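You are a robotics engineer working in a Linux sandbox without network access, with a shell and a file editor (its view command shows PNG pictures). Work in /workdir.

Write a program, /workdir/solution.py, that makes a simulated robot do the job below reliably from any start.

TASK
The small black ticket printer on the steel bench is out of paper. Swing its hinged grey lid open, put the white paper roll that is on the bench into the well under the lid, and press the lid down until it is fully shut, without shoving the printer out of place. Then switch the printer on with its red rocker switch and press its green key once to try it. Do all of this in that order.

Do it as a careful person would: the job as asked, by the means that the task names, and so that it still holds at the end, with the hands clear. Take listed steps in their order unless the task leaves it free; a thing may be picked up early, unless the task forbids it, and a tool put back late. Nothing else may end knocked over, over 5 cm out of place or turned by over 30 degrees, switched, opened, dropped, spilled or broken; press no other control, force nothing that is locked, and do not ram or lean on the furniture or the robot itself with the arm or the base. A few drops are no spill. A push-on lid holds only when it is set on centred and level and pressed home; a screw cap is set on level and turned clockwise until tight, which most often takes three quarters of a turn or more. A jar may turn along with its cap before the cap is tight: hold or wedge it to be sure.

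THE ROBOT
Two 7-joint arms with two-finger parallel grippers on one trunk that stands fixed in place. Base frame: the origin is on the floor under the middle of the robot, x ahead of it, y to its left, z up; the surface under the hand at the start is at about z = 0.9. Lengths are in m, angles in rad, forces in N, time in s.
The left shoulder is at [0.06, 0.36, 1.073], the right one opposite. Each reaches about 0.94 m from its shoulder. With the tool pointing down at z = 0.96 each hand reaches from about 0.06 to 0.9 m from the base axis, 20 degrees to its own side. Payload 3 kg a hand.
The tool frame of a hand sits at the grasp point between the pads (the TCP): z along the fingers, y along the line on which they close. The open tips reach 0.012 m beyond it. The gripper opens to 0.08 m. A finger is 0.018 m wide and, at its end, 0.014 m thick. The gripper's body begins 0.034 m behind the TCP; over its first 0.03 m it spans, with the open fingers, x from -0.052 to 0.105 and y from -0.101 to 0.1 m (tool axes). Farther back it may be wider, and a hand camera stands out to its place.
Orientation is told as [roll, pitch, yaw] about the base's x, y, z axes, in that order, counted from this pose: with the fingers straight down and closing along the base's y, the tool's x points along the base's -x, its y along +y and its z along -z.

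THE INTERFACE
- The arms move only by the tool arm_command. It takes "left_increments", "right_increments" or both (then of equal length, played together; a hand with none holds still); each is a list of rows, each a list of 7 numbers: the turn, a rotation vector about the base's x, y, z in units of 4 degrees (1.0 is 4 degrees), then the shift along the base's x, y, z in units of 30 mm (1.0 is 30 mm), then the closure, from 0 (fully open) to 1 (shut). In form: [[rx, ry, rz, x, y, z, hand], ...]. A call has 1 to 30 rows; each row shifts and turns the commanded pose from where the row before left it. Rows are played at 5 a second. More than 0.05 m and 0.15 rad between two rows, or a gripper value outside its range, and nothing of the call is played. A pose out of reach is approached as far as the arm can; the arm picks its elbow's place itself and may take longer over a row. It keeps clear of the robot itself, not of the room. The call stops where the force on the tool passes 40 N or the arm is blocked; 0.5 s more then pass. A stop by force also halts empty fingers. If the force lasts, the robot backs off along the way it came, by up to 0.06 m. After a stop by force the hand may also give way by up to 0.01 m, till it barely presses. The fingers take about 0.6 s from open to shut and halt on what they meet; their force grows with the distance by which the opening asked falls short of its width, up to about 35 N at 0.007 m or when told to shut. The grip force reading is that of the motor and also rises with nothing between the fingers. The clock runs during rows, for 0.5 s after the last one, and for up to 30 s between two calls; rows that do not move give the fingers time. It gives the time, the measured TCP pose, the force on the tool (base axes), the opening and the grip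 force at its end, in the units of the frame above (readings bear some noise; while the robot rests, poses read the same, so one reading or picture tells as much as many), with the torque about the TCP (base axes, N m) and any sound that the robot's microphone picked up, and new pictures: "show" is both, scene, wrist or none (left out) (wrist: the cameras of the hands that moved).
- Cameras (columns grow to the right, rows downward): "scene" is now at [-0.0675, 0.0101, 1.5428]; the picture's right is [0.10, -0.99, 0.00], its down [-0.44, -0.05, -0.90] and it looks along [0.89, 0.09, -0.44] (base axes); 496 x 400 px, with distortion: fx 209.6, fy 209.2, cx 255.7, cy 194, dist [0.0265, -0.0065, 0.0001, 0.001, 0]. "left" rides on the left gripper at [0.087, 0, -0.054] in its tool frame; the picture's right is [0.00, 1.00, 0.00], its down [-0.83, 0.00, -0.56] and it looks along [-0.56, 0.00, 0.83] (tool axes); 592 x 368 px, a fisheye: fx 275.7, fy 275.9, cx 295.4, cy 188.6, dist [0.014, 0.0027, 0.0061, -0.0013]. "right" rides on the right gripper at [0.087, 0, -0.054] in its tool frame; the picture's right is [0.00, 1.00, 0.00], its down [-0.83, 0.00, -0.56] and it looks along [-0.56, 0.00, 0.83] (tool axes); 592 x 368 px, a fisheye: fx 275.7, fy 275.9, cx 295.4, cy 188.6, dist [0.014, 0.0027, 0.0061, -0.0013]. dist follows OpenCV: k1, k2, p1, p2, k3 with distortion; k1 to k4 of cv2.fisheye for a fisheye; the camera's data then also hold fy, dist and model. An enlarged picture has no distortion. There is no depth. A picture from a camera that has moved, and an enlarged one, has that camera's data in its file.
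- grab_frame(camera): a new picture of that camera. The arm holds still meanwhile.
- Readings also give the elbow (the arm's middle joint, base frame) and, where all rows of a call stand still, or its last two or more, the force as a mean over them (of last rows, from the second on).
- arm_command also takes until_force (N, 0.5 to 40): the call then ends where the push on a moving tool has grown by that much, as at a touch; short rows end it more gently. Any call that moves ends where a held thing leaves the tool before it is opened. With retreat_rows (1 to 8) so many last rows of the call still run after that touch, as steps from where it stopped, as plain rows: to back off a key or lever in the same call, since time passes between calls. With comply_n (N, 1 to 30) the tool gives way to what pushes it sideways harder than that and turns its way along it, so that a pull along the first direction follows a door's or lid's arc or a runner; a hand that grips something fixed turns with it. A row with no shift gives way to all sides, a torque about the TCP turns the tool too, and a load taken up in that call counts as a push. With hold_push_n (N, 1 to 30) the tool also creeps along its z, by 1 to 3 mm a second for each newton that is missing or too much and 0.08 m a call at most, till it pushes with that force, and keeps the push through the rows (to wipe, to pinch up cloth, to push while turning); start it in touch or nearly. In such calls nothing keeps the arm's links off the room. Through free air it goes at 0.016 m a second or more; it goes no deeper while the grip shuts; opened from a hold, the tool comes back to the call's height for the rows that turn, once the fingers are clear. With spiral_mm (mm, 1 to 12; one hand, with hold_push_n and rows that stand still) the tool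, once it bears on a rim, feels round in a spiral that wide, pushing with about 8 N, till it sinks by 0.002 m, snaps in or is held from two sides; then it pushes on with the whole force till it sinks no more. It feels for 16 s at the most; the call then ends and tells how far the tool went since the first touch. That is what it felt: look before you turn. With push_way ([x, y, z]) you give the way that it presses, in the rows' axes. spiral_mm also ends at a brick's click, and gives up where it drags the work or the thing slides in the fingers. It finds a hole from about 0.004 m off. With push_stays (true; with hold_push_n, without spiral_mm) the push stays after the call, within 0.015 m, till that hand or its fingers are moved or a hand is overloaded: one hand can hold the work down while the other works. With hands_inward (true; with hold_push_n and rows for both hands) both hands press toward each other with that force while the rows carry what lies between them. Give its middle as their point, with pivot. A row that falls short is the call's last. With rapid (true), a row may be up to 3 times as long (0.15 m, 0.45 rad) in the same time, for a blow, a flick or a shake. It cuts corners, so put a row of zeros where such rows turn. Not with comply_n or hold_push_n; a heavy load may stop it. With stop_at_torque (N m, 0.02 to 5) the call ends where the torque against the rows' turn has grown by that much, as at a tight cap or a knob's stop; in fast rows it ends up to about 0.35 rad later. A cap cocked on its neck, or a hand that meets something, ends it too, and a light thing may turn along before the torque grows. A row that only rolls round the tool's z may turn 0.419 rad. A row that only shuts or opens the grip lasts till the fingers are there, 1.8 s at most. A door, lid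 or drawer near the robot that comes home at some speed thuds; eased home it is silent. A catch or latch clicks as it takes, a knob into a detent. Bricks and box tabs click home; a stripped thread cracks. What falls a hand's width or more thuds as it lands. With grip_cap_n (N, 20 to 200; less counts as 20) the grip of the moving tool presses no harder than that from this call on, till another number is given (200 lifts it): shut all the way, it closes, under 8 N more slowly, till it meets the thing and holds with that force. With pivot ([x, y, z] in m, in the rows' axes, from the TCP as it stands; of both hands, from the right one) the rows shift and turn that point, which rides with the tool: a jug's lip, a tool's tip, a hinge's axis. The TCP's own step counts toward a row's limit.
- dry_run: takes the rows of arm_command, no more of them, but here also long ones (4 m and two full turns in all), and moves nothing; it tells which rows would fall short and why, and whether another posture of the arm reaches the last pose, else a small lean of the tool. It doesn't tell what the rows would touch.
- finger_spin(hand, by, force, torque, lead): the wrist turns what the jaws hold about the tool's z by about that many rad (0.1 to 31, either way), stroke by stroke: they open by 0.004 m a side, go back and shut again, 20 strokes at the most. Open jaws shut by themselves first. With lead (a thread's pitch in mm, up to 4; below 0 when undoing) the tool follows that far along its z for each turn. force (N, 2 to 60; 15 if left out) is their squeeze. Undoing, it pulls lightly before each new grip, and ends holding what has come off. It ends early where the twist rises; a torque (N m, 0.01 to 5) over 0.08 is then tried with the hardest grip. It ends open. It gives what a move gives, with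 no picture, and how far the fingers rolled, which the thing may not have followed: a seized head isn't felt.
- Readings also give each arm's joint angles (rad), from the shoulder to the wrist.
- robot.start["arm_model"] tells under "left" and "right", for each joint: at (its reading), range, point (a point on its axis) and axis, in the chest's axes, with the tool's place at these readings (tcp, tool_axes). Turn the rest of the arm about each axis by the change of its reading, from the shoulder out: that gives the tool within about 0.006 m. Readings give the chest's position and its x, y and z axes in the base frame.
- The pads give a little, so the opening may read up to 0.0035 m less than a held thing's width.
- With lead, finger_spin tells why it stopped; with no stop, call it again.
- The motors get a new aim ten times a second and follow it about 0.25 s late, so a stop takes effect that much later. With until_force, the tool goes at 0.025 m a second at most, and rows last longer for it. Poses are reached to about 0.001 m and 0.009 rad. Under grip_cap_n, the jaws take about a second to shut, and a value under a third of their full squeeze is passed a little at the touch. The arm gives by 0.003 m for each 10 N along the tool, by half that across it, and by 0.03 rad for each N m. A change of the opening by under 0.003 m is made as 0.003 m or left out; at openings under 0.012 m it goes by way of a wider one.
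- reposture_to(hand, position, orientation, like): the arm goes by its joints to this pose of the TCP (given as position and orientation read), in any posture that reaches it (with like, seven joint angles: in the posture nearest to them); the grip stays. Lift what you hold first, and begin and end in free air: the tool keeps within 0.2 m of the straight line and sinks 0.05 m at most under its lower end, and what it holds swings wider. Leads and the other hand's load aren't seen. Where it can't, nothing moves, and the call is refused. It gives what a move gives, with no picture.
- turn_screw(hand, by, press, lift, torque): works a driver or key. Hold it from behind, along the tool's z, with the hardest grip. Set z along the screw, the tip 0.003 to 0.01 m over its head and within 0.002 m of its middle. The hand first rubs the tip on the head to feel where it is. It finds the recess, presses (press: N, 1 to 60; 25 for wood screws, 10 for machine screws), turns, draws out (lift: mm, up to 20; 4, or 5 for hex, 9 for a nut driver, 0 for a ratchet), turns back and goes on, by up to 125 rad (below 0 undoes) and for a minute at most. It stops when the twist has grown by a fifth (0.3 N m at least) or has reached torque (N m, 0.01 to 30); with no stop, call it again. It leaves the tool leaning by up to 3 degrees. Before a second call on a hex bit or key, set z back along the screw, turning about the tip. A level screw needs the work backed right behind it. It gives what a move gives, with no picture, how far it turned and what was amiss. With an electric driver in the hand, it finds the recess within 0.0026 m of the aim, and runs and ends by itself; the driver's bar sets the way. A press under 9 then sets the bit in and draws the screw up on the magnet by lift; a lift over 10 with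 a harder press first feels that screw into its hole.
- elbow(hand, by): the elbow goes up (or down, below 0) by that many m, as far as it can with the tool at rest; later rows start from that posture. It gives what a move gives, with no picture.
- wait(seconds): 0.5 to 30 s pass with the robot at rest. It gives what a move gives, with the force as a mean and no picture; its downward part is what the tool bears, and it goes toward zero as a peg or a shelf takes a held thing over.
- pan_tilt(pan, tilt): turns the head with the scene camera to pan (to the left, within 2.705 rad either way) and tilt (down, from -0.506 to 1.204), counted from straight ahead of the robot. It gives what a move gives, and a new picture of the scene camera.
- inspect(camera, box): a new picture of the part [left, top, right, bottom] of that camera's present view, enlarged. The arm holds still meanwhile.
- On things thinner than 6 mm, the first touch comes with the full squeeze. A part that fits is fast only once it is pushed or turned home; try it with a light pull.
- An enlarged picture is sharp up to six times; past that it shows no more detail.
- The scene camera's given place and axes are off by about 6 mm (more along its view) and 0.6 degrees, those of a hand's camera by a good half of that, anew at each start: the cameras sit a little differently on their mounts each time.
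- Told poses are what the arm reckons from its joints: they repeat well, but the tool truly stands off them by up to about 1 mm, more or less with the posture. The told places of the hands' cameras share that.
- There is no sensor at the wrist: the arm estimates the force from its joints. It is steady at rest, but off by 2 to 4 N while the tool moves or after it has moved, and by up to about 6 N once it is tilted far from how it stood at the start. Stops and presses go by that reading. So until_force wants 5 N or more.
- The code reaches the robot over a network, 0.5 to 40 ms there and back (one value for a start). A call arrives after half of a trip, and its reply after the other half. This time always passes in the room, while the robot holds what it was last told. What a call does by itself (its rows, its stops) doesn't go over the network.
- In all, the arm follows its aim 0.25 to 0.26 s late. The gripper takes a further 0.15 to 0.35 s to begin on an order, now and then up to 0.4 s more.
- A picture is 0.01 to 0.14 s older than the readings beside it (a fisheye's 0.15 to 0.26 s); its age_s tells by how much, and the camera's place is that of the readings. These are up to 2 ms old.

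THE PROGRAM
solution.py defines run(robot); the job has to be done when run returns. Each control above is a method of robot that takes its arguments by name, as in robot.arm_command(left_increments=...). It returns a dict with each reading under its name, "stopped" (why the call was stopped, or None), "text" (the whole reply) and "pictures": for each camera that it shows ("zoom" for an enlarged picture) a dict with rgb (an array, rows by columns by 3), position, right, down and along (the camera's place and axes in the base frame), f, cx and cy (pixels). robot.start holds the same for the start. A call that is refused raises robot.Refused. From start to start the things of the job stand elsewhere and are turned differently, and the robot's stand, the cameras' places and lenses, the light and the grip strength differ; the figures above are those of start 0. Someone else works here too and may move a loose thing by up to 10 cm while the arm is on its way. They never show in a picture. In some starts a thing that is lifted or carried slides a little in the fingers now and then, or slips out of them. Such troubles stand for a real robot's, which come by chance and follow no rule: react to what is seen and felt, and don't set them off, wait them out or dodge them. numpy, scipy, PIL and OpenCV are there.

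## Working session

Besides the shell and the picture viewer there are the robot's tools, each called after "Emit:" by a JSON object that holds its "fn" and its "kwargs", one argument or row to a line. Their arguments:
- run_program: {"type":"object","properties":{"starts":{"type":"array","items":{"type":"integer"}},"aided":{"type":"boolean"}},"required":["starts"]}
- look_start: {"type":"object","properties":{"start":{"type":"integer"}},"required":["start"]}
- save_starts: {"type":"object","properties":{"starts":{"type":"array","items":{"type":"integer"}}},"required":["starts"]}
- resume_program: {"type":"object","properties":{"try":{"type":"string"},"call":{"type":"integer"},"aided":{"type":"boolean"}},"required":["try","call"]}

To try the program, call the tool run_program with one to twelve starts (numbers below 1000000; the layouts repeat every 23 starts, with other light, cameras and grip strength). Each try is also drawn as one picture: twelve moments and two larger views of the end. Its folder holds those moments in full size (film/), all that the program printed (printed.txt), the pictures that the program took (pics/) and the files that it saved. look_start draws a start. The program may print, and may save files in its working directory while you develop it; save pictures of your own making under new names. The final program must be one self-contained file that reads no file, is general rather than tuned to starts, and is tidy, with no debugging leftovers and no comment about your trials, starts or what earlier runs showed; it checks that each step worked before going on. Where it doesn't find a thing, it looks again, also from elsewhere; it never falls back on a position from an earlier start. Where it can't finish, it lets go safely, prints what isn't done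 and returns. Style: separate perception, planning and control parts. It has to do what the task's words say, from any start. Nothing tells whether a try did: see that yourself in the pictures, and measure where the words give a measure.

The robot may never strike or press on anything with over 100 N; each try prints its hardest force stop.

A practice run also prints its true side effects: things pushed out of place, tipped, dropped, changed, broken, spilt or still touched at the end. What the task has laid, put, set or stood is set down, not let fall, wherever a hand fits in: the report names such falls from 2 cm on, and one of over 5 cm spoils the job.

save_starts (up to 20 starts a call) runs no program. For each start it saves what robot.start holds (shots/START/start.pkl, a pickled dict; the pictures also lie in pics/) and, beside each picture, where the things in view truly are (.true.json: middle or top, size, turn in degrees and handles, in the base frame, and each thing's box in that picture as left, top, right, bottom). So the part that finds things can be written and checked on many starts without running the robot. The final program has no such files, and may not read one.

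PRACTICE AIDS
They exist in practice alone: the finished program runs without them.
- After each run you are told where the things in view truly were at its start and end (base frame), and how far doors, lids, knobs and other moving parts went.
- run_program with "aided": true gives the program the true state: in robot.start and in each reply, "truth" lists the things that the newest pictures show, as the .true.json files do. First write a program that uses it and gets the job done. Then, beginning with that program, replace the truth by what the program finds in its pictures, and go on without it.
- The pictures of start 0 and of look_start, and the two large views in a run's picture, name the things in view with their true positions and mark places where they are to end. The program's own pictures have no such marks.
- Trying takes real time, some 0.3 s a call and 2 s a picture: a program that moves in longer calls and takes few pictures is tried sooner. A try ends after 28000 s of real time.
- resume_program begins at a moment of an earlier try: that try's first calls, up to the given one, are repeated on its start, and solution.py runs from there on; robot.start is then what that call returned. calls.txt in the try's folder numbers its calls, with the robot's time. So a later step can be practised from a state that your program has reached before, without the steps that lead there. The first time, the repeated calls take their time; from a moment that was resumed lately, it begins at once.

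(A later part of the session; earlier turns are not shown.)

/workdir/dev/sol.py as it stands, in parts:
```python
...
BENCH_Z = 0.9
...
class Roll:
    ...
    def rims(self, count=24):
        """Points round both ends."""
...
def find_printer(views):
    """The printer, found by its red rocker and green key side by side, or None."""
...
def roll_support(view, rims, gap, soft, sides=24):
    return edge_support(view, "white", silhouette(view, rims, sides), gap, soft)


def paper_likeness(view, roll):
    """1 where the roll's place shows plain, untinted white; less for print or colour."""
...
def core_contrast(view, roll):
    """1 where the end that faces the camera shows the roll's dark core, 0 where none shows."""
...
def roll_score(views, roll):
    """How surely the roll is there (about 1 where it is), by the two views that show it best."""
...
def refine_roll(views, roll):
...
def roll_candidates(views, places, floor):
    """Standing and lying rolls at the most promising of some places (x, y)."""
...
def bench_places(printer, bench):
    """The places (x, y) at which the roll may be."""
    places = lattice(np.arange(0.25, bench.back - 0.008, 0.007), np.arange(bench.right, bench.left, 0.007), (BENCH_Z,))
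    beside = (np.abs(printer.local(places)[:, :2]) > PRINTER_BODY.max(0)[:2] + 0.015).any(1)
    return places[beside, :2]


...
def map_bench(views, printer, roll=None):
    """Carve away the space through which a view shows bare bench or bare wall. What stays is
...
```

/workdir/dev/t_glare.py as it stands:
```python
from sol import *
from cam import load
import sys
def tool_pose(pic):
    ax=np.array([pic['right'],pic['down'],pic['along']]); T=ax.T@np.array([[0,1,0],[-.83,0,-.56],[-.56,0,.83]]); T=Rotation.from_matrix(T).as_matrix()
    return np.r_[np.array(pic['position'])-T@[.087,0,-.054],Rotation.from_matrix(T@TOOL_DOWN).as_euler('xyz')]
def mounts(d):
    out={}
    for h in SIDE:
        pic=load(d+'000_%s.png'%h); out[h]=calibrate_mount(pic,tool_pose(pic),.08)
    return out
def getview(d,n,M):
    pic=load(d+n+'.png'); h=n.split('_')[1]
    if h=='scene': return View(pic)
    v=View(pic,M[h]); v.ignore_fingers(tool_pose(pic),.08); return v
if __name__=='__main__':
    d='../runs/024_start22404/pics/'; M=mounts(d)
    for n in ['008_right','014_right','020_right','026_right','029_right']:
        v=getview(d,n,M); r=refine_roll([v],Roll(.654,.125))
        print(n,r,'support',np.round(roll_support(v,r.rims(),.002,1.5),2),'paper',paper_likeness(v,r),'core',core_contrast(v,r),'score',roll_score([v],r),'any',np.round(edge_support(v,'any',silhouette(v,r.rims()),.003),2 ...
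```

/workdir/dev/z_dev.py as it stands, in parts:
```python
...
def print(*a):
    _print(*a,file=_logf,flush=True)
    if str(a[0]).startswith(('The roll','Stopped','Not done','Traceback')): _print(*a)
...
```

Emit:
{"fn": "run_program", "kwargs": {
  "starts": [253007,282712,312394,342094,371794,401475,431170,460871,490544,520238,549933,579642],
  "aided": false
}}

```text
start 253007: the program ran to its end; ended at 180 s after 120 calls; force stops 0; side effects: none; picture: runs/026_start253007/film.png
truly, at the start (base frame, m): printer lid middle [0.78, -0.11, 0.979], turned to -0.0 degrees (shut 0.0, open 100.0); ticket paper roll middle [0.954, 0.064, 0.93], turned 21.0 degrees; printer power switch middle [0.684, -0.075, 0.975], turned to 8.0 degrees (shut 8.0, open -8.0); green print key middle [0.684, -0.14, 0.974], slid to -0.0 (shut 0.0, open 0.004); measuring jug middle [0.57, 0.285, 0.972], turned -110.0 degrees
truly, at the end (base frame, m): printer lid middle [0.782, -0.111, 0.979], turned to -0.0 degrees (shut 0.0, open 100.0); ticket paper roll middle [0.783, -0.112, 0.938], turned 179.0 degrees; printer power switch middle [0.686, -0.075, 0.975], turned to -8.0 degrees (shut 8.0, open -8.0); green print key middle [0.685, -0.14, 0.974], slid to -0.0 (shut 0.0, open 0.004); measuring jug middle [0.57, 0.285, 0.972], turned -110.0 degrees; pine disinfectant bottle middle [0.695, 0.439, 0.934], turned 74.0 degrees
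truly, parts that move: printer lid turns from 0 (shut) to 100 (open) degrees: -0 at the start, -0 to 97.6 on the way, -0 at the end; printer power switch turns from 8 (shut) to -8 (open) degrees: 8 at the start, -8 to 8 on the way, -8 at the end; green print key slides from 0 (shut) to 4 (open) mm: -0 at the start, -0 to 4 on the way, -0 at the end; price checker switch turns from 8 (shut) to -8 (open) degrees: -8 at the start, -8 to -8 on the way, -8 at the end
The roll is loaded, the lid is shut, the printer is on, and it has printed a ticket.

start 282712: the program ran to its end; ended at 182 s after 120 calls; force stops 0; side effects: none; picture: runs/026_start282712/film.png
truly, at the start (base frame, m): printer lid middle [0.83, -0.16, 0.979], turned to -0.0 degrees (shut 0.0, open 100.0); ticket paper roll middle [0.969, 0.126, 0.93], turned -107.0 degrees; printer roll well top [0.835, -0.16, 0.911], turned -90.0 degrees; printer power switch middle [0.734, -0.125, 0.975], turned to 8.0 degrees (shut 8.0, open -8.0); green print key middle [0.734, -0.19, 0.974], slid to -0.0 (shut 0.0, open 0.004); measuring jug middle [0.62, 0.235, 0.972], turned -110.0 degrees; ticket printer middle [0.797, -0.16, 0.937], turned -90.0 degrees
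truly, at the end (base frame, m): printer lid middle [0.831, -0.161, 0.979], turned to -0.0 degrees (shut 0.0, open 100.0); ticket paper roll middle [0.835, -0.162, 0.938], turned 0.0 degrees; printer power switch middle [0.735, -0.126, 0.975], turned to -8.0 degrees (shut 8.0, open -8.0); green print key middle [0.734, -0.191, 0.974], slid to -0.0 (shut 0.0, open 0.004); measuring jug middle [0.62, 0.235, 0.972], turned -110.0 degrees; microfibre cloth middle [0.392, 0.513, 0.903], its own corners [[0.281, 0.628, 0.903], [0.276, 0.41, 0.904], [0.496, 0.403, 0.903], [0.501, 0.621, 0.904]], 100% lying open; pine disinfectant bottle middle [0.745, 0.39, 0.934], turned 74.0 degrees
truly, parts that move: printer lid turns from 0 (shut) to 100 (open) degrees: -0 at the start, -0 to 97.4 on the way, -0 at the end; printer power switch turns from 8 (shut) to -8 (open) degrees: 8 at the start, -8 to 8 on the way, -8 at the end; green print key slides from 0 (shut) to 4 (open) mm: -0 at the start, -0 to 4 on the way, -0 at the end; price checker switch turns from 8 (shut) to -8 (open) degrees: -8 at the start, -8 to -8 on the way, -8 at the end
The roll is loaded, the lid is shut, the printer is on, and it has printed a ticket.

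start 312394: the program ran to its end; ended at 170 s after 117 calls; force stops 0; side effects: none; picture: runs/026_start312394/film.png
truly, at the start (base frame, m): printer lid middle [0.78, -0.16, 0.979], turned to -0.0 degrees (shut 0.0, open 100.0); ticket paper roll middle [0.845, -0.048, 0.93], turned 53.0 degrees; printer power switch middle [0.684, -0.125, 0.975], turned to 8.0 degrees (shut 8.0, open -8.0); green print key middle [0.684, -0.19, 0.974], slid to -0.0 (shut 0.0, open 0.004); measuring jug middle [0.57, 0.235, 0.972], turned -110.0 degrees; pine disinfectant bottle middle [0.695, 0.389, 0.934], turned 74.0 degrees; price checker switch middle [0.947, 0.205, 1.12], turned to -8.0 degrees (shut 8.0, open -8.0); cream cap middle [0.778, 0.366, 0.934], turned 74.0 degrees; cream cap middle [0.882, 0.41, 1.079], turned -116.0 degrees; pine disinfectant bottle middle [0.709, 0.461, 0.934], turned -106.0 degrees
truly, at the end (base frame, m): printer lid middle [0.781, -0.161, 0.979], turned to -0.0 degrees (shut 0.0, open 100.0); ticket paper roll middle [0.789, -0.16, 0.938], turned 179.0 degrees; printer power switch middle [0.685, -0.125, 0.975], turned to -8.0 degrees (shut 8.0, open -8.0); green print key middle [0.684, -0.19, 0.974], slid to -0.0 (shut 0.0, open 0.004); measuring jug middle [0.57, 0.235, 0.972], turned -110.0 degrees; pine disinfectant bottle middle [0.695, 0.389, 0.934], turned 74.0 degrees; microfibre cloth middle [0.342, 0.513, 0.903], its own corners [[0.232, 0.627, 0.903], [0.226, 0.41, 0.904], [0.446, 0.403, 0.903], [0.451, 0.621, 0.904]], 100% lying open; pine disinfectant bottle middle [0.709, 0.461, 0.934], turned -106.0 degrees
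truly, parts that move: printer lid turns from 0 (shut) to 100 (open) degrees: -0 at the start, -0 to 97.9 on the way, -0 at the end; printer power switch turns from 8 (shut) to -8 (open) degrees: 8 at the start, -8 to 8 on the way, -8 at the end; green print key slides from 0 (shut) to 4 (open) mm: -0 at the start, -0 to 4 on the way, -0 at the end; price checker switch turns from 8 (shut) to -8 (open) degrees: -8 at the start, -8 to -8 on the way, -8 at the end
The roll is loaded, the lid is shut, the printer is on, and it has printed a ticket.

start 342094: the program ran to its end; ended at 161 s after 108 calls; force stops 0; side effects: none; picture: runs/026_start342094/film.png
truly, at the start (base frame, m): printer lid middle [0.78, -0.11, 0.979], turned to -0.0 degrees (shut 0.0, open 100.0); ticket paper roll middle [0.915, 0.042, 0.93], turned 126.0 degrees; printer power switch middle [0.684, -0.075, 0.975], turned to 8.0 degrees (shut 8.0, open -8.0); green print key middle [0.684, -0.14, 0.974], slid to -0.0 (shut 0.0, open 0.004); measuring jug middle [0.57, 0.285, 0.972], turned -110.0 degrees; price checker switch middle [0.947, 0.255, 1.12], turned to -8.0 degrees (shut 8.0, open -8.0); ticket printer middle [0.747, -0.11, 0.937], turned -90.0 degrees
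truly, at the end (base frame, m): printer lid middle [0.781, -0.111, 0.979], turned to -0.0 degrees (shut 0.0, open 100.0); ticket paper roll middle [0.783, -0.113, 0.938], turned 179.0 degrees; printer power switch middle [0.686, -0.076, 0.975], turned to -8.0 degrees (shut 8.0, open -8.0); green print key middle [0.685, -0.141, 0.974], slid to -0.0 (shut 0.0, open 0.004); measuring jug middle [0.57, 0.285, 0.972], turned -110.0 degrees; pine disinfectant bottle middle [0.695, 0.44, 0.934], turned 74.0 degrees
truly, parts that move: printer lid turns from 0 (shut) to 100 (open) degrees: -0 at the start, -0 to 96.6 on the way, -0 at the end; printer power switch turns from 8 (shut) to -8 (open) degrees: 8 at the start, -8 to 8 on the way, -8 at the end; green print key slides from 0 (shut) to 4 (open) mm: -0 at the start, -0 to 4 on the way, -0 at the end; price checker switch turns from 8 (shut) to -8 (open) degrees: -8 at the start, -8 to -8 on the way, -8 at the end
The roll is loaded, the lid is shut, the printer is on, and it has printed a ticket.

start 371794: the program ran to its end; ended at 158 s after 108 calls; force stops 0; side effects: none; picture: runs/026_start371794/film.png
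truly, at the start (base frame, m): printer lid middle [0.78, -0.11, 0.979], turned to -0.0 degrees (shut 0.0, open 100.0); ticket paper roll middle [0.926, 0.078, 0.93], turned -51.0 degrees; printer power switch middle [0.684, -0.075, 0.975], turned to 8.0 degrees (shut 8.0, open -8.0); green print key middle [0.684, -0.14, 0.974], slid to -0.0 (shut 0.0, open 0.004); measuring jug middle [0.57, 0.285, 0.972], turned -110.0 degrees; ticket printer middle [0.747, -0.11, 0.937], turned -90.0 degrees
truly, at the end (base frame, m): printer lid middle [0.781, -0.111, 0.979], turned to -0.0 degrees (shut 0.0, open 100.0); ticket paper roll middle [0.789, -0.111, 0.938], turned 0.0 degrees; printer power switch middle [0.685, -0.076, 0.975], turned to -8.0 degrees (shut 8.0, open -8.0); green print key middle [0.685, -0.141, 0.974], slid to -0.0 (shut 0.0, open 0.004); measuring jug middle [0.57, 0.285, 0.972], turned -110.0 degrees; pine disinfectant bottle middle [0.695, 0.439, 0.934], turned 74.0 degrees; microfibre cloth middle [0.342, 0.563, 0.903], its own corners [[0.232, 0.677, 0.903], [0.226, 0.46, 0.904], [0.446, 0.453, 0.903], [0.451, 0.671, 0.904]], 100% lying open
truly, parts that move: printer lid turns from 0 (shut) to 100 (open) degrees: -0 at the start, -0 to 97.7 on the way, -0 at the end; printer power switch turns from 8 (shut) to -8 (open) degrees: 8 at the start, -8 to 8 on the way, -8 at the end; green print key slides from 0 (shut) to 4 (open) mm: -0 at the start, -0 to 4 on the way, -0 at the end; price checker switch turns from 8 (shut) to -8 (open) degrees: -8 at the start, -8 to -8 on the way, -8 at the end
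The roll is loaded, the lid is shut, the printer is on, and it has printed a ticket.

start 401475: the program ran to its end; ended at 159 s after 106 calls; force stops 0; side effects: none; picture: runs/026_start401475/film.png
truly, at the start (base frame, m): printer lid middle [0.78, -0.16, 0.979], turned to -0.0 degrees (shut 0.0, open 100.0); ticket paper roll middle [0.54, -0.067, 0.93], turned -44.0 degrees; printer power switch middle [0.684, -0.125, 0.975], turned to 8.0 degrees (shut 8.0, open -8.0); green print key middle [0.684, -0.19, 0.974], slid to -0.0 (shut 0.0, open 0.004); measuring jug middle [0.57, 0.235, 0.972], turned -110.0 degrees; ticket printer middle [0.747, -0.16, 0.937], turned -90.0 degrees
truly, at the end (base frame, m): printer lid middle [0.781, -0.16, 0.979], turned to -0.0 degrees (shut 0.0, open 100.0); ticket paper roll middle [0.791, -0.159, 0.938], turned 180.0 degrees; printer power switch middle [0.685, -0.124, 0.975], turned to -8.0 degrees (shut 8.0, open -8.0); green print key middle [0.684, -0.189, 0.974], slid to -0.0 (shut 0.0, open 0.004); measuring jug middle [0.57, 0.235, 0.972], turned -110.0 degrees; pine disinfectant bottle middle [0.695, 0.39, 0.934], turned 74.0 degrees; microfibre cloth middle [0.342, 0.513, 0.903], its own corners [[0.231, 0.628, 0.903], [0.226, 0.41, 0.904], [0.446, 0.403, 0.903], [0.451, 0.621, 0.904]], 100% lying open; pine disinfectant bottle middle [0.709, 0.461, 0.934], turned -106.0 degrees
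truly, parts that move: printer lid turns from 0 (shut) to 100 (open) degrees: -0 at the start, -0 to 98.5 on the way, -0 at the end; printer power switch turns from 8 (shut) to -8 (open) degrees: 8 at the start, -8 to 8 on the way, -8 at the end; green print key slides from 0 (shut) to 4 (open) mm: -0 at the start, -0 to 4 on the way, -0 at the end; price checker switch turns from 8 (shut) to -8 (open) degrees: -8 at the start, -8 to -8 on the way, -8 at the end
The roll is loaded, the lid is shut, the printer is on, and it has printed a ticket.

start 431170: the program ran to its end; ended at 156 s after 108 calls; force stops 0; side effects: none; picture: runs/026_start431170/film.png
truly, at the start (base frame, m): printer lid middle [0.78, -0.11, 0.979], turned to -0.0 degrees (shut 0.0, open 100.0); ticket paper roll middle [0.828, 0.21, 0.93], turned -26.0 degrees; printer roll well top [0.785, -0.11, 0.911], turned -90.0 degrees; printer power switch middle [0.684, -0.075, 0.975], turned to 8.0 degrees (shut 8.0, open -8.0); green print key middle [0.684, -0.14, 0.974], slid to -0.0 (shut 0.0, open 0.004); measuring jug middle [0.57, 0.285, 0.972], turned -110.0 degrees; ticket printer middle [0.747, -0.11, 0.937], turned -90.0 degrees; ticket printer plug middle [0.969, -0.26, 1.06], turned -90.0 degrees
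truly, at the end (base frame, m): printer lid middle [0.781, -0.111, 0.979], turned to -0.0 degrees (shut 0.0, open 100.0); ticket paper roll middle [0.779, -0.111, 0.938], turned -1.0 degrees; printer power switch middle [0.685, -0.075, 0.975], turned to -8.0 degrees (shut 8.0, open -8.0); green print key middle [0.685, -0.14, 0.974], slid to -0.0 (shut 0.0, open 0.004); measuring jug middle [0.57, 0.285, 0.972], turned -110.0 degrees; pine disinfectant bottle middle [0.695, 0.439, 0.934], turned 74.0 degrees; microfibre cloth middle [0.342, 0.563, 0.903], its own corners [[0.232, 0.677, 0.903], [0.226, 0.46, 0.904], [0.446, 0.453, 0.903], [0.451, 0.671, 0.904]], 100% lying open
truly, parts that move: printer lid turns from 0 (shut) to 100 (open) degrees: -0 at the start, -0 to 96 on the way, -0 at the end; printer power switch turns from 8 (shut) to -8 (open) degrees: 8 at the start, -8 to 8 on the way, -8 at the end; green print key slides from 0 (shut) to 4 (open) mm: -0 at the start, -0 to 4 on the way, -0 at the end; price checker switch turns from 8 (shut) to -8 (open) degrees: -8 at the start, -8 to -8 on the way, -8 at the end
The roll is loaded, the lid is shut, the printer is on, and it has printed a ticket.

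start 460871: the program ran to its end; ended at 156 s after 106 calls; force stops 0; side effects: none; picture: runs/026_start460871/film.png
truly, at the start (base frame, m): printer lid middle [0.78, -0.16, 0.979], turned to -0.0 degrees (shut 0.0, open 100.0); ticket paper roll middle [0.536, 0.066, 0.93], turned -123.0 degrees; printer power switch middle [0.684, -0.125, 0.975], turned to 8.0 degrees (shut 8.0, open -8.0); green print key middle [0.684, -0.19, 0.974], slid to -0.0 (shut 0.0, open 0.004); measuring jug middle [0.57, 0.235, 0.972], turned -110.0 degrees; price checker switch middle [0.947, 0.205, 1.12], turned to -8.0 degrees (shut 8.0, open -8.0); pine disinfectant bottle middle [0.695, 0.389, 0.934], turned 74.0 degrees; cream cap middle [0.882, 0.41, 1.079], turned -116.0 degrees; cream cap middle [0.778, 0.366, 0.934], turned 74.0 degrees; pine disinfectant bottle middle [0.709, 0.461, 0.934], turned -106.0 degrees; cream cap middle [0.792, 0.437, 0.934], turned -106.0 degrees; pine disinfectant bottle middle [0.882, 0.41, 0.992], turned -116.0 degrees
truly, at the end (base frame, m): printer lid middle [0.782, -0.161, 0.979], turned to -0.0 degrees (shut 0.0, open 100.0); ticket paper roll middle [0.787, -0.163, 0.938], turned -1.0 degrees; printer power switch middle [0.687, -0.126, 0.975], turned to -8.0 degrees (shut 8.0, open -8.0); green print key middle [0.686, -0.191, 0.974], slid to -0.0 (shut 0.0, open 0.004); measuring jug middle [0.57, 0.235, 0.972], turned -110.0 degrees; pine disinfectant bottle middle [0.695, 0.389, 0.934], turned 74.0 degrees; microfibre cloth middle [0.342, 0.513, 0.903], its own corners [[0.232, 0.627, 0.903], [0.226, 0.41, 0.904], [0.446, 0.403, 0.903], [0.451, 0.621, 0.904]], 100% lying open; pine disinfectant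 bottle middle [0.709, 0.461, 0.934], turned -106.0 degrees
truly, parts that move: printer lid turns from 0 (shut) to 100 (open) degrees: -0 at the start, -0 to 96.4 on the way, -0 at the end; printer power switch turns from 8 (shut) to -8 (open) degrees: 8 at the start, -8 to 8 on the way, -8 at the end; green print key slides from 0 (shut) to 4 (open) mm: -0 at the start, -0 to 4 on the way, -0 at the end; price checker switch turns from 8 (shut) to -8 (open) degrees: -8 at the start, -8 to -8 on the way, -8 at the end
The roll is loaded, the lid is shut, the printer is on, and it has printed a ticket.

start 490544: the program ran to its end; ended at 154 s after 106 calls; force stops 0; side effects: none; picture: runs/026_start490544/film.png
truly, at the start (base frame, m): printer lid middle [0.78, -0.16, 0.979], turned to -0.0 degrees (shut 0.0, open 100.0); ticket paper roll middle [0.538, 0.011, 0.93], turned -85.0 degrees; printer power switch middle [0.684, -0.125, 0.975], turned to 8.0 degrees (shut 8.0, open -8.0); green print key middle [0.684, -0.19, 0.974], slid to -0.0 (shut 0.0, open 0.004); measuring jug middle [0.57, 0.235, 0.972], turned -110.0 degrees; price checker switch middle [0.947, 0.205, 1.12], turned to -8.0 degrees (shut 8.0, open -8.0); pine disinfectant bottle middle [0.695, 0.39, 0.934], turned 74.0 degrees; cream cap middle [0.882, 0.41, 1.079], turned -116.0 degrees; ticket printer middle [0.747, -0.16, 0.937], turned -90.0 degrees; cream cap middle [0.778, 0.366, 0.934], turned 74.0 degrees
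truly, at the end (base frame, m): printer lid middle [0.781, -0.161, 0.979], turned to -0.0 degrees (shut 0.0, open 100.0); ticket paper roll middle [0.787, -0.162, 0.938], turned 179.0 degrees; printer power switch middle [0.686, -0.125, 0.975], turned to -8.0 degrees (shut 8.0, open -8.0); green print key middle [0.685, -0.19, 0.974], slid to -0.0 (shut 0.0, open 0.004); measuring jug middle [0.57, 0.235, 0.972], turned -110.0 degrees; pine disinfectant bottle middle [0.695, 0.39, 0.934], turned 74.0 degrees; microfibre cloth middle [0.342, 0.513, 0.903], its own corners [[0.231, 0.628, 0.903], [0.226, 0.41, 0.904], [0.446, 0.403, 0.903], [0.451, 0.621, 0.904]], 100% lying open; pine disinfectant bottle middle [0.709, 0.461, 0.934], turned -106.0 degrees
truly, parts that move: printer lid turns from 0 (shut) to 100 (open) degrees: -0 at the start, -0 to 97.8 on the way, -0 at the end; printer power switch turns from 8 (shut) to -8 (open) degrees: 8 at the start, -8 to 8 on the way, -8 at the end; green print key slides from 0 (shut) to 4 (open) mm: -0 at the start, -0 to 4 on the way, -0 at the end; price checker switch turns from 8 (shut) to -8 (open) degrees: -8 at the start, -8 to -8 on the way, -8 at the end
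The roll is loaded, the lid is shut, the printer is on, and it has printed a ticket.

start 520238: the program ran to its end; ended at 160 s after 108 calls; force stops 0; side effects: none; picture: runs/026_start520238/film.png
truly, at the start (base frame, m): printer lid middle [0.78, -0.11, 0.979], turned to -0.0 degrees (shut 0.0, open 100.0); ticket paper roll middle [0.858, 0.03, 0.93], turned -127.0 degrees; printer power switch middle [0.684, -0.075, 0.975], turned to 8.0 degrees (shut 8.0, open -8.0); green print key middle [0.684, -0.14, 0.974], slid to -0.0 (shut 0.0, open 0.004); measuring jug middle [0.57, 0.285, 0.972], turned -110.0 degrees
truly, at the end (base frame, m): printer lid middle [0.782, -0.11, 0.979], turned to -0.0 degrees (shut 0.0, open 100.0); ticket paper roll middle [0.785, -0.112, 0.938], turned 0.0 degrees; printer power switch middle [0.686, -0.075, 0.975], turned to -8.0 degrees (shut 8.0, open -8.0); green print key middle [0.686, -0.14, 0.974], slid to -0.0 (shut 0.0, open 0.004); measuring jug middle [0.57, 0.285, 0.972], turned -110.0 degrees; pine disinfectant bottle middle [0.695, 0.439, 0.934], turned 74.0 degrees
truly, parts that move: printer lid turns from 0 (shut) to 100 (open) degrees: -0 at the start, -0 to 96.6 on the way, -0 at the end; printer power switch turns from 8 (shut) to -8 (open) degrees: 8 at the start, -8 to 8 on the way, -8 at the end; green print key slides from 0 (shut) to 4 (open) mm: -0 at the start, -0 to 4 on the way, -0 at the end; price checker switch turns from 8 (shut) to -8 (open) degrees: -8 at the start, -8 to -8 on the way, -8 at the end
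The roll is loaded, the lid is shut, the printer is on, and it has printed a ticket.

start 549933: the program ran to its end; ended at 154 s after 106 calls; force stops 0; side effects: none; picture: runs/026_start549933/film.png
truly, at the start (base frame, m): printer lid middle [0.78, -0.16, 0.979], turned to -0.0 degrees (shut 0.0, open 100.0); ticket paper roll middle [0.768, 0.011, 0.93], turned 27.0 degrees; printer power switch middle [0.684, -0.125, 0.975], turned to 8.0 degrees (shut 8.0, open -8.0); green print key middle [0.684, -0.19, 0.974], slid to -0.0 (shut 0.0, open 0.004); measuring jug middle [0.57, 0.235, 0.972], turned -110.0 degrees; price checker switch middle [0.947, 0.205, 1.12], turned to -8.0 degrees (shut 8.0, open -8.0); ticket printer middle [0.747, -0.16, 0.937], turned -90.0 degrees
truly, at the end (base frame, m): printer lid middle [0.782, -0.161, 0.979], turned to -0.0 degrees (shut 0.0, open 100.0); ticket paper roll middle [0.787, -0.161, 0.938], turned -1.0 degrees; printer power switch middle [0.686, -0.125, 0.975], turned to -8.0 degrees (shut 8.0, open -8.0); green print key middle [0.685, -0.19, 0.974], slid to -0.0 (shut 0.0, open 0.004); measuring jug middle [0.57, 0.235, 0.972], turned -110.0 degrees; pine disinfectant bottle middle [0.695, 0.39, 0.934], turned 74.0 degrees; microfibre cloth middle [0.342, 0.513, 0.903], its own corners [[0.231, 0.628, 0.903], [0.226, 0.41, 0.904], [0.446, 0.403, 0.903], [0.451, 0.621, 0.904]], 100% lying open; pine disinfectant bottle middle [0.709, 0.461, 0.934], turned -106.0 degrees
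truly, parts that move: printer lid turns from 0 (shut) to 100 (open) degrees: -0 at the start, -0 to 97.6 on the way, -0 at the end; printer power switch turns from 8 (shut) to -8 (open) degrees: 8 at the start, -8 to 8 on the way, -8 at the end; green print key slides from 0 (shut) to 4 (open) mm: -0 at the start, -0 to 4 on the way, -0 at the end; price checker switch turns from 8 (shut) to -8 (open) degrees: -8 at the start, -8 to -8 on the way, -8 at the end
The roll is loaded, the lid is shut, the printer is on, and it has printed a ticket.

start 579642: the program ran to its end; ended at 178 s after 120 calls; force stops 0; side effects: none; picture: runs/026_start579642/film.png
truly, at the start (base frame, m): printer lid middle [0.83, -0.16, 0.979], turned to -0.0 degrees (shut 0.0, open 100.0); ticket paper roll middle [0.969, 0.126, 0.93], turned -107.0 degrees; printer roll well top [0.835, -0.16, 0.911], turned -90.0 degrees; printer power switch middle [0.734, -0.125, 0.975], turned to 8.0 degrees (shut 8.0, open -8.0); green print key middle [0.734, -0.19, 0.974], slid to -0.0 (shut 0.0, open 0.004); measuring jug middle [0.62, 0.235, 0.972], turned -110.0 degrees
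truly, at the end (base frame, m): printer lid middle [0.831, -0.16, 0.979], turned to -0.0 degrees (shut 0.0, open 100.0); ticket paper roll middle [0.839, -0.159, 0.938], turned 0.0 degrees; printer power switch middle [0.735, -0.125, 0.975], turned to -8.0 degrees (shut 8.0, open -8.0); green print key middle [0.735, -0.19, 0.974], slid to -0.0 (shut 0.0, open 0.004); measuring jug middle [0.62, 0.235, 0.972], turned -110.0 degrees; microfibre cloth middle [0.392, 0.513, 0.903], its own corners [[0.281, 0.628, 0.903], [0.276, 0.41, 0.904], [0.496, 0.403, 0.903], [0.501, 0.621, 0.904]], 100% lying open; pine disinfectant bottle middle [0.745, 0.39, 0.934], turned 74.0 degrees
truly, parts that move: printer lid turns from 0 (shut) to 100 (open) degrees: -0 at the start, -0 to 97 on the way, -0 at the end; printer power switch turns from 8 (shut) to -8 (open) degrees: 8 at the start, -8 to 8 on the way, -8 at the end; green print key slides from 0 (shut) to 4 (open) mm: -0 at the start, -0 to 4 on the way, -0 at the end; price checker switch turns from 8 (shut) to -8 (open) degrees: -8 at the start, -8 to -8 on the way, -8 at the end
The roll is loaded, the lid is shut, the printer is on, and it has printed a ticket.
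```

```bash
cd /workdir && python - <<'E'
import glob,cv2,numpy as np,collections
seqs={}
for r in sorted(glob.glob('runs/02[56]_*')):
    seqs[r]=''.join({'dry_run':'d','arm_command':'A','grab_frame':'g','wait':'W'}.get(l.split()[3],'?') for l in open(r+'/calls.txt') if l.strip())
print(collections.Counter(s[s.index('W'):] for s in seqs.values()))
for k in ('runs/026_start312394','runs/026_start342094'): print(seqs[k])
tiles=[]
for r in seqs:
    p=sorted(glob.glob(r+'/pics/*_right.png'))[-1]; im=cv2.imread(p)[20:220,196:396].copy(); cv2.putText(im,r.split('start')[1],(3,12),0,.45,(0,255,255),1); tiles.append(im)
cv2.imwrite('dev/t.png',np.vstack([np.hstack(tiles[i:i+6]) for i in range(0,24,6)]))
E
ls runs/026_start312394/pics | grep png | tr '\n' ' '; cmp solution.py runs/026_start579642/solution.py && echo same
```

```text
Counter({'WgdAAAAdAWgAAdA': 24})
dAgggggdAgdAgdAgdAgAAAdAAAAgdAdAgAdAAAAAAAdAAAAAdAgdAgdAgAAAdAAAAAAdAgAdAAAAAAAAAdAgAdAAAAAdAgAdAAAAdAWgdAAAAdAWgAAdA
dAggdAgdAgAAAdAAAAgdAdAgAdAAAAAAAdAAAAAdAgdAgdAgAAAdAAAAAAdAgAdAAAAAAAAAdAgAdAAAAAdAgAdAAAAdAWgdAAAAdAWgAAdA
000_left.png 000_right.png 000_scene.png 003_left.png 004_scene.png 005_scene.png 006_left.png 007_right.png 011_right.png 014_scene.png 018_left.png 021_left.png 032_left.png 039_right.png 061_right.png 065_right.png 068_right.png 085_right.png 102_right.png 113_right.png 125_right.png 135_right.png same
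```

View /workdir/dev/t.png

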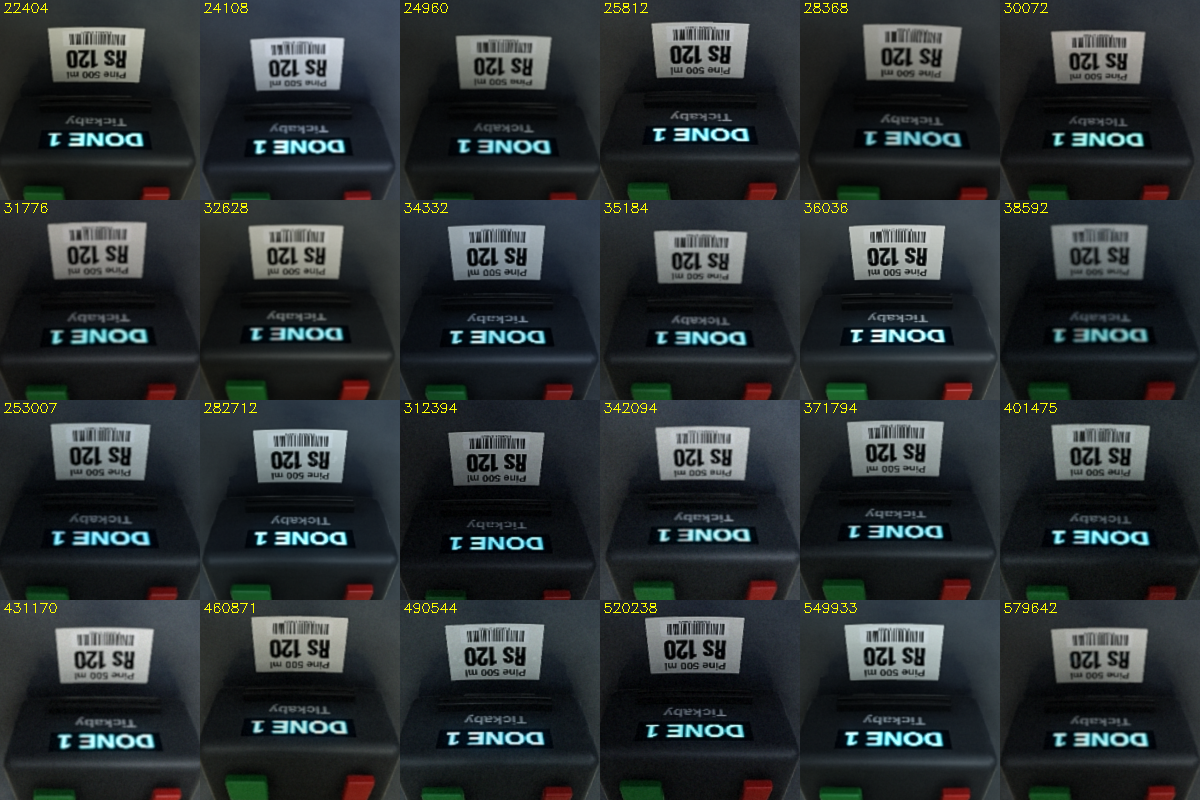

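View /workdir/runs/026_start312394/film.png

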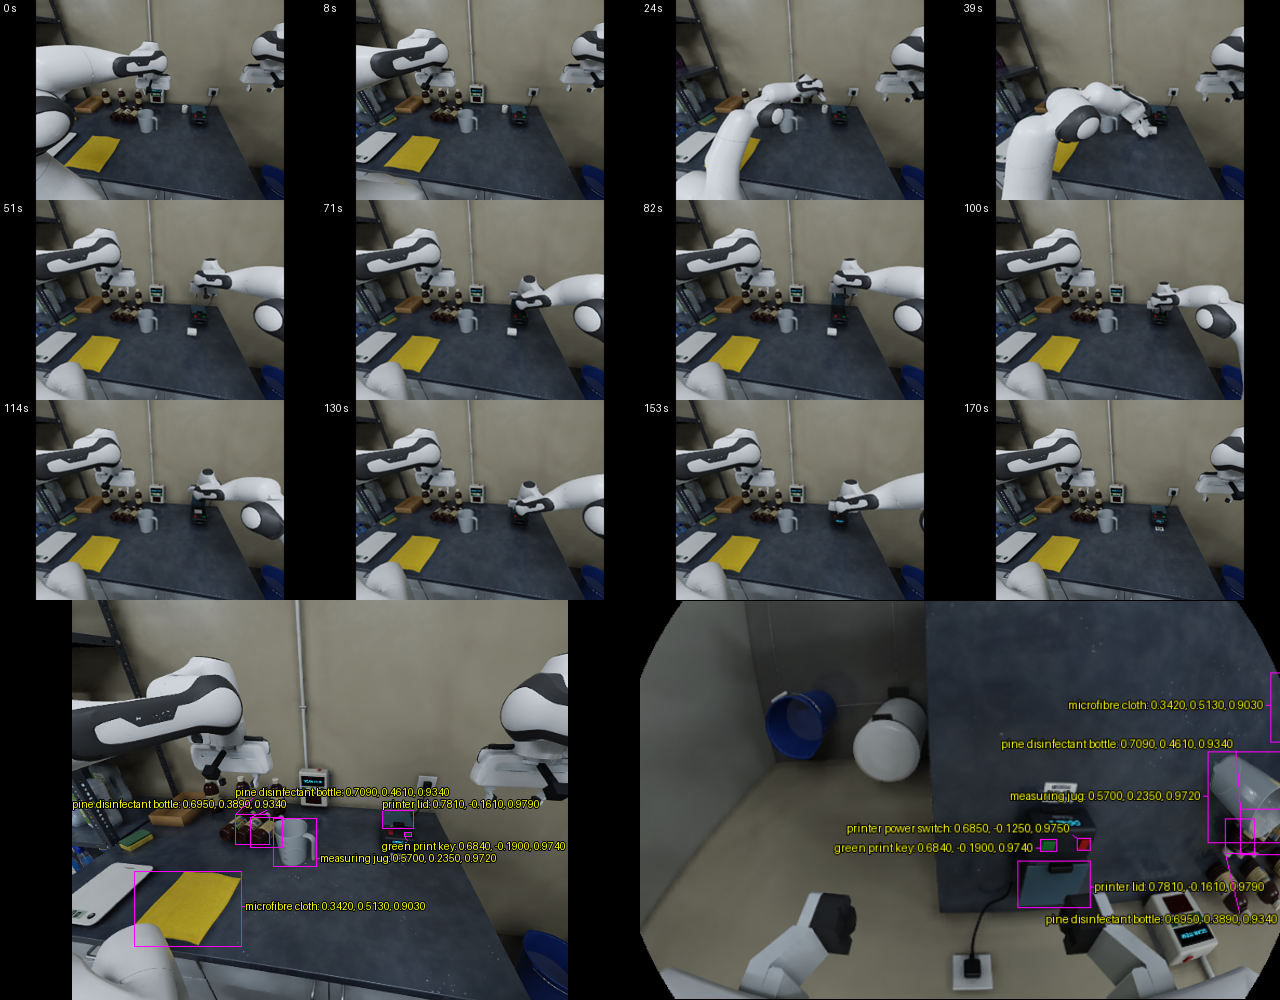

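```bash
cd /workdir/dev && cat > t_g3.py <<'E'
from t_glare import *
d='../runs/026_start312394/pics/'; M=mounts(d); t=Roll(.845,-.048)
for names in (['000_left','000_right','003_left','004_scene'],['005_scene','006_left','007_right'],['011_right','014_scene']):
    V=[getview(d,n,M) for n in names]
    if len(V)==4: P=find_printer([V[0],V[1],getview(d,'000_scene',M)]); B=map_bench(V,P); print(P,B.back,B.right)
    rs=[refine_roll(V,x) for x in roll_candidates(V,bench_places(P,B),BENCH_Z)]
    print(names,[('%.2f %.3f %.3f %d'%(s,r.x,r.y,r.lying)) for s,r in sorted([(roll_score(V,r),r) for r in rs],key=lambda a:-a[0])[:3]])
    r=refine_roll(V,t); print('  seeded',round(r.x,3),round(r.y,3),round(roll_score(V,r),2),[(round(float(roll_support(v,r.rims(),.002,1.5)[0]),2),round(float(paper_likeness(v,r)),2),round(float(core_contrast(v,r)),2)) for v in V])
E
python t_g3.py
```

```text
Printer(x=np.float64(0.7473192029713562), y=np.float64(-0.16320661507524942), yaw=np.float64(-0.012103099184429738), lid=np.float64(0.0)) 0.9800000000000006 -0.37999999999999967
['000_left', '000_right', '003_left', '004_scene'] ['0.84 0.860 -0.059 1', '0.83 0.847 -0.051 0', '0.83 0.847 -0.051 0']
  seeded 0.847 -0.051 0.83 [(0.54, 1.0, 0.0), (0.68, 0.86, 1.0), (0.41, 1.0, 0.0), (0.86, 1.0, 0.0)]
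['005_scene', '006_left', '007_right'] ['0.86 0.845 -0.053 0', '0.85 0.846 -0.052 0', '0.84 0.860 -0.057 1']
  seeded 0.846 -0.052 0.86 [(0.92, 1.0, 0.07), (0.43, 1.0, 0.0), (0.66, 0.81, 1.0)]
['011_right', '014_scene'] ['1.05 0.845 -0.053 0', '1.05 0.845 -0.053 0', '0.82 0.848 -0.052 1']
  seeded 0.844 -0.053 1.05 [(0.87, 1.0, 1.0), (0.94, 1.0, 0.18)]
```

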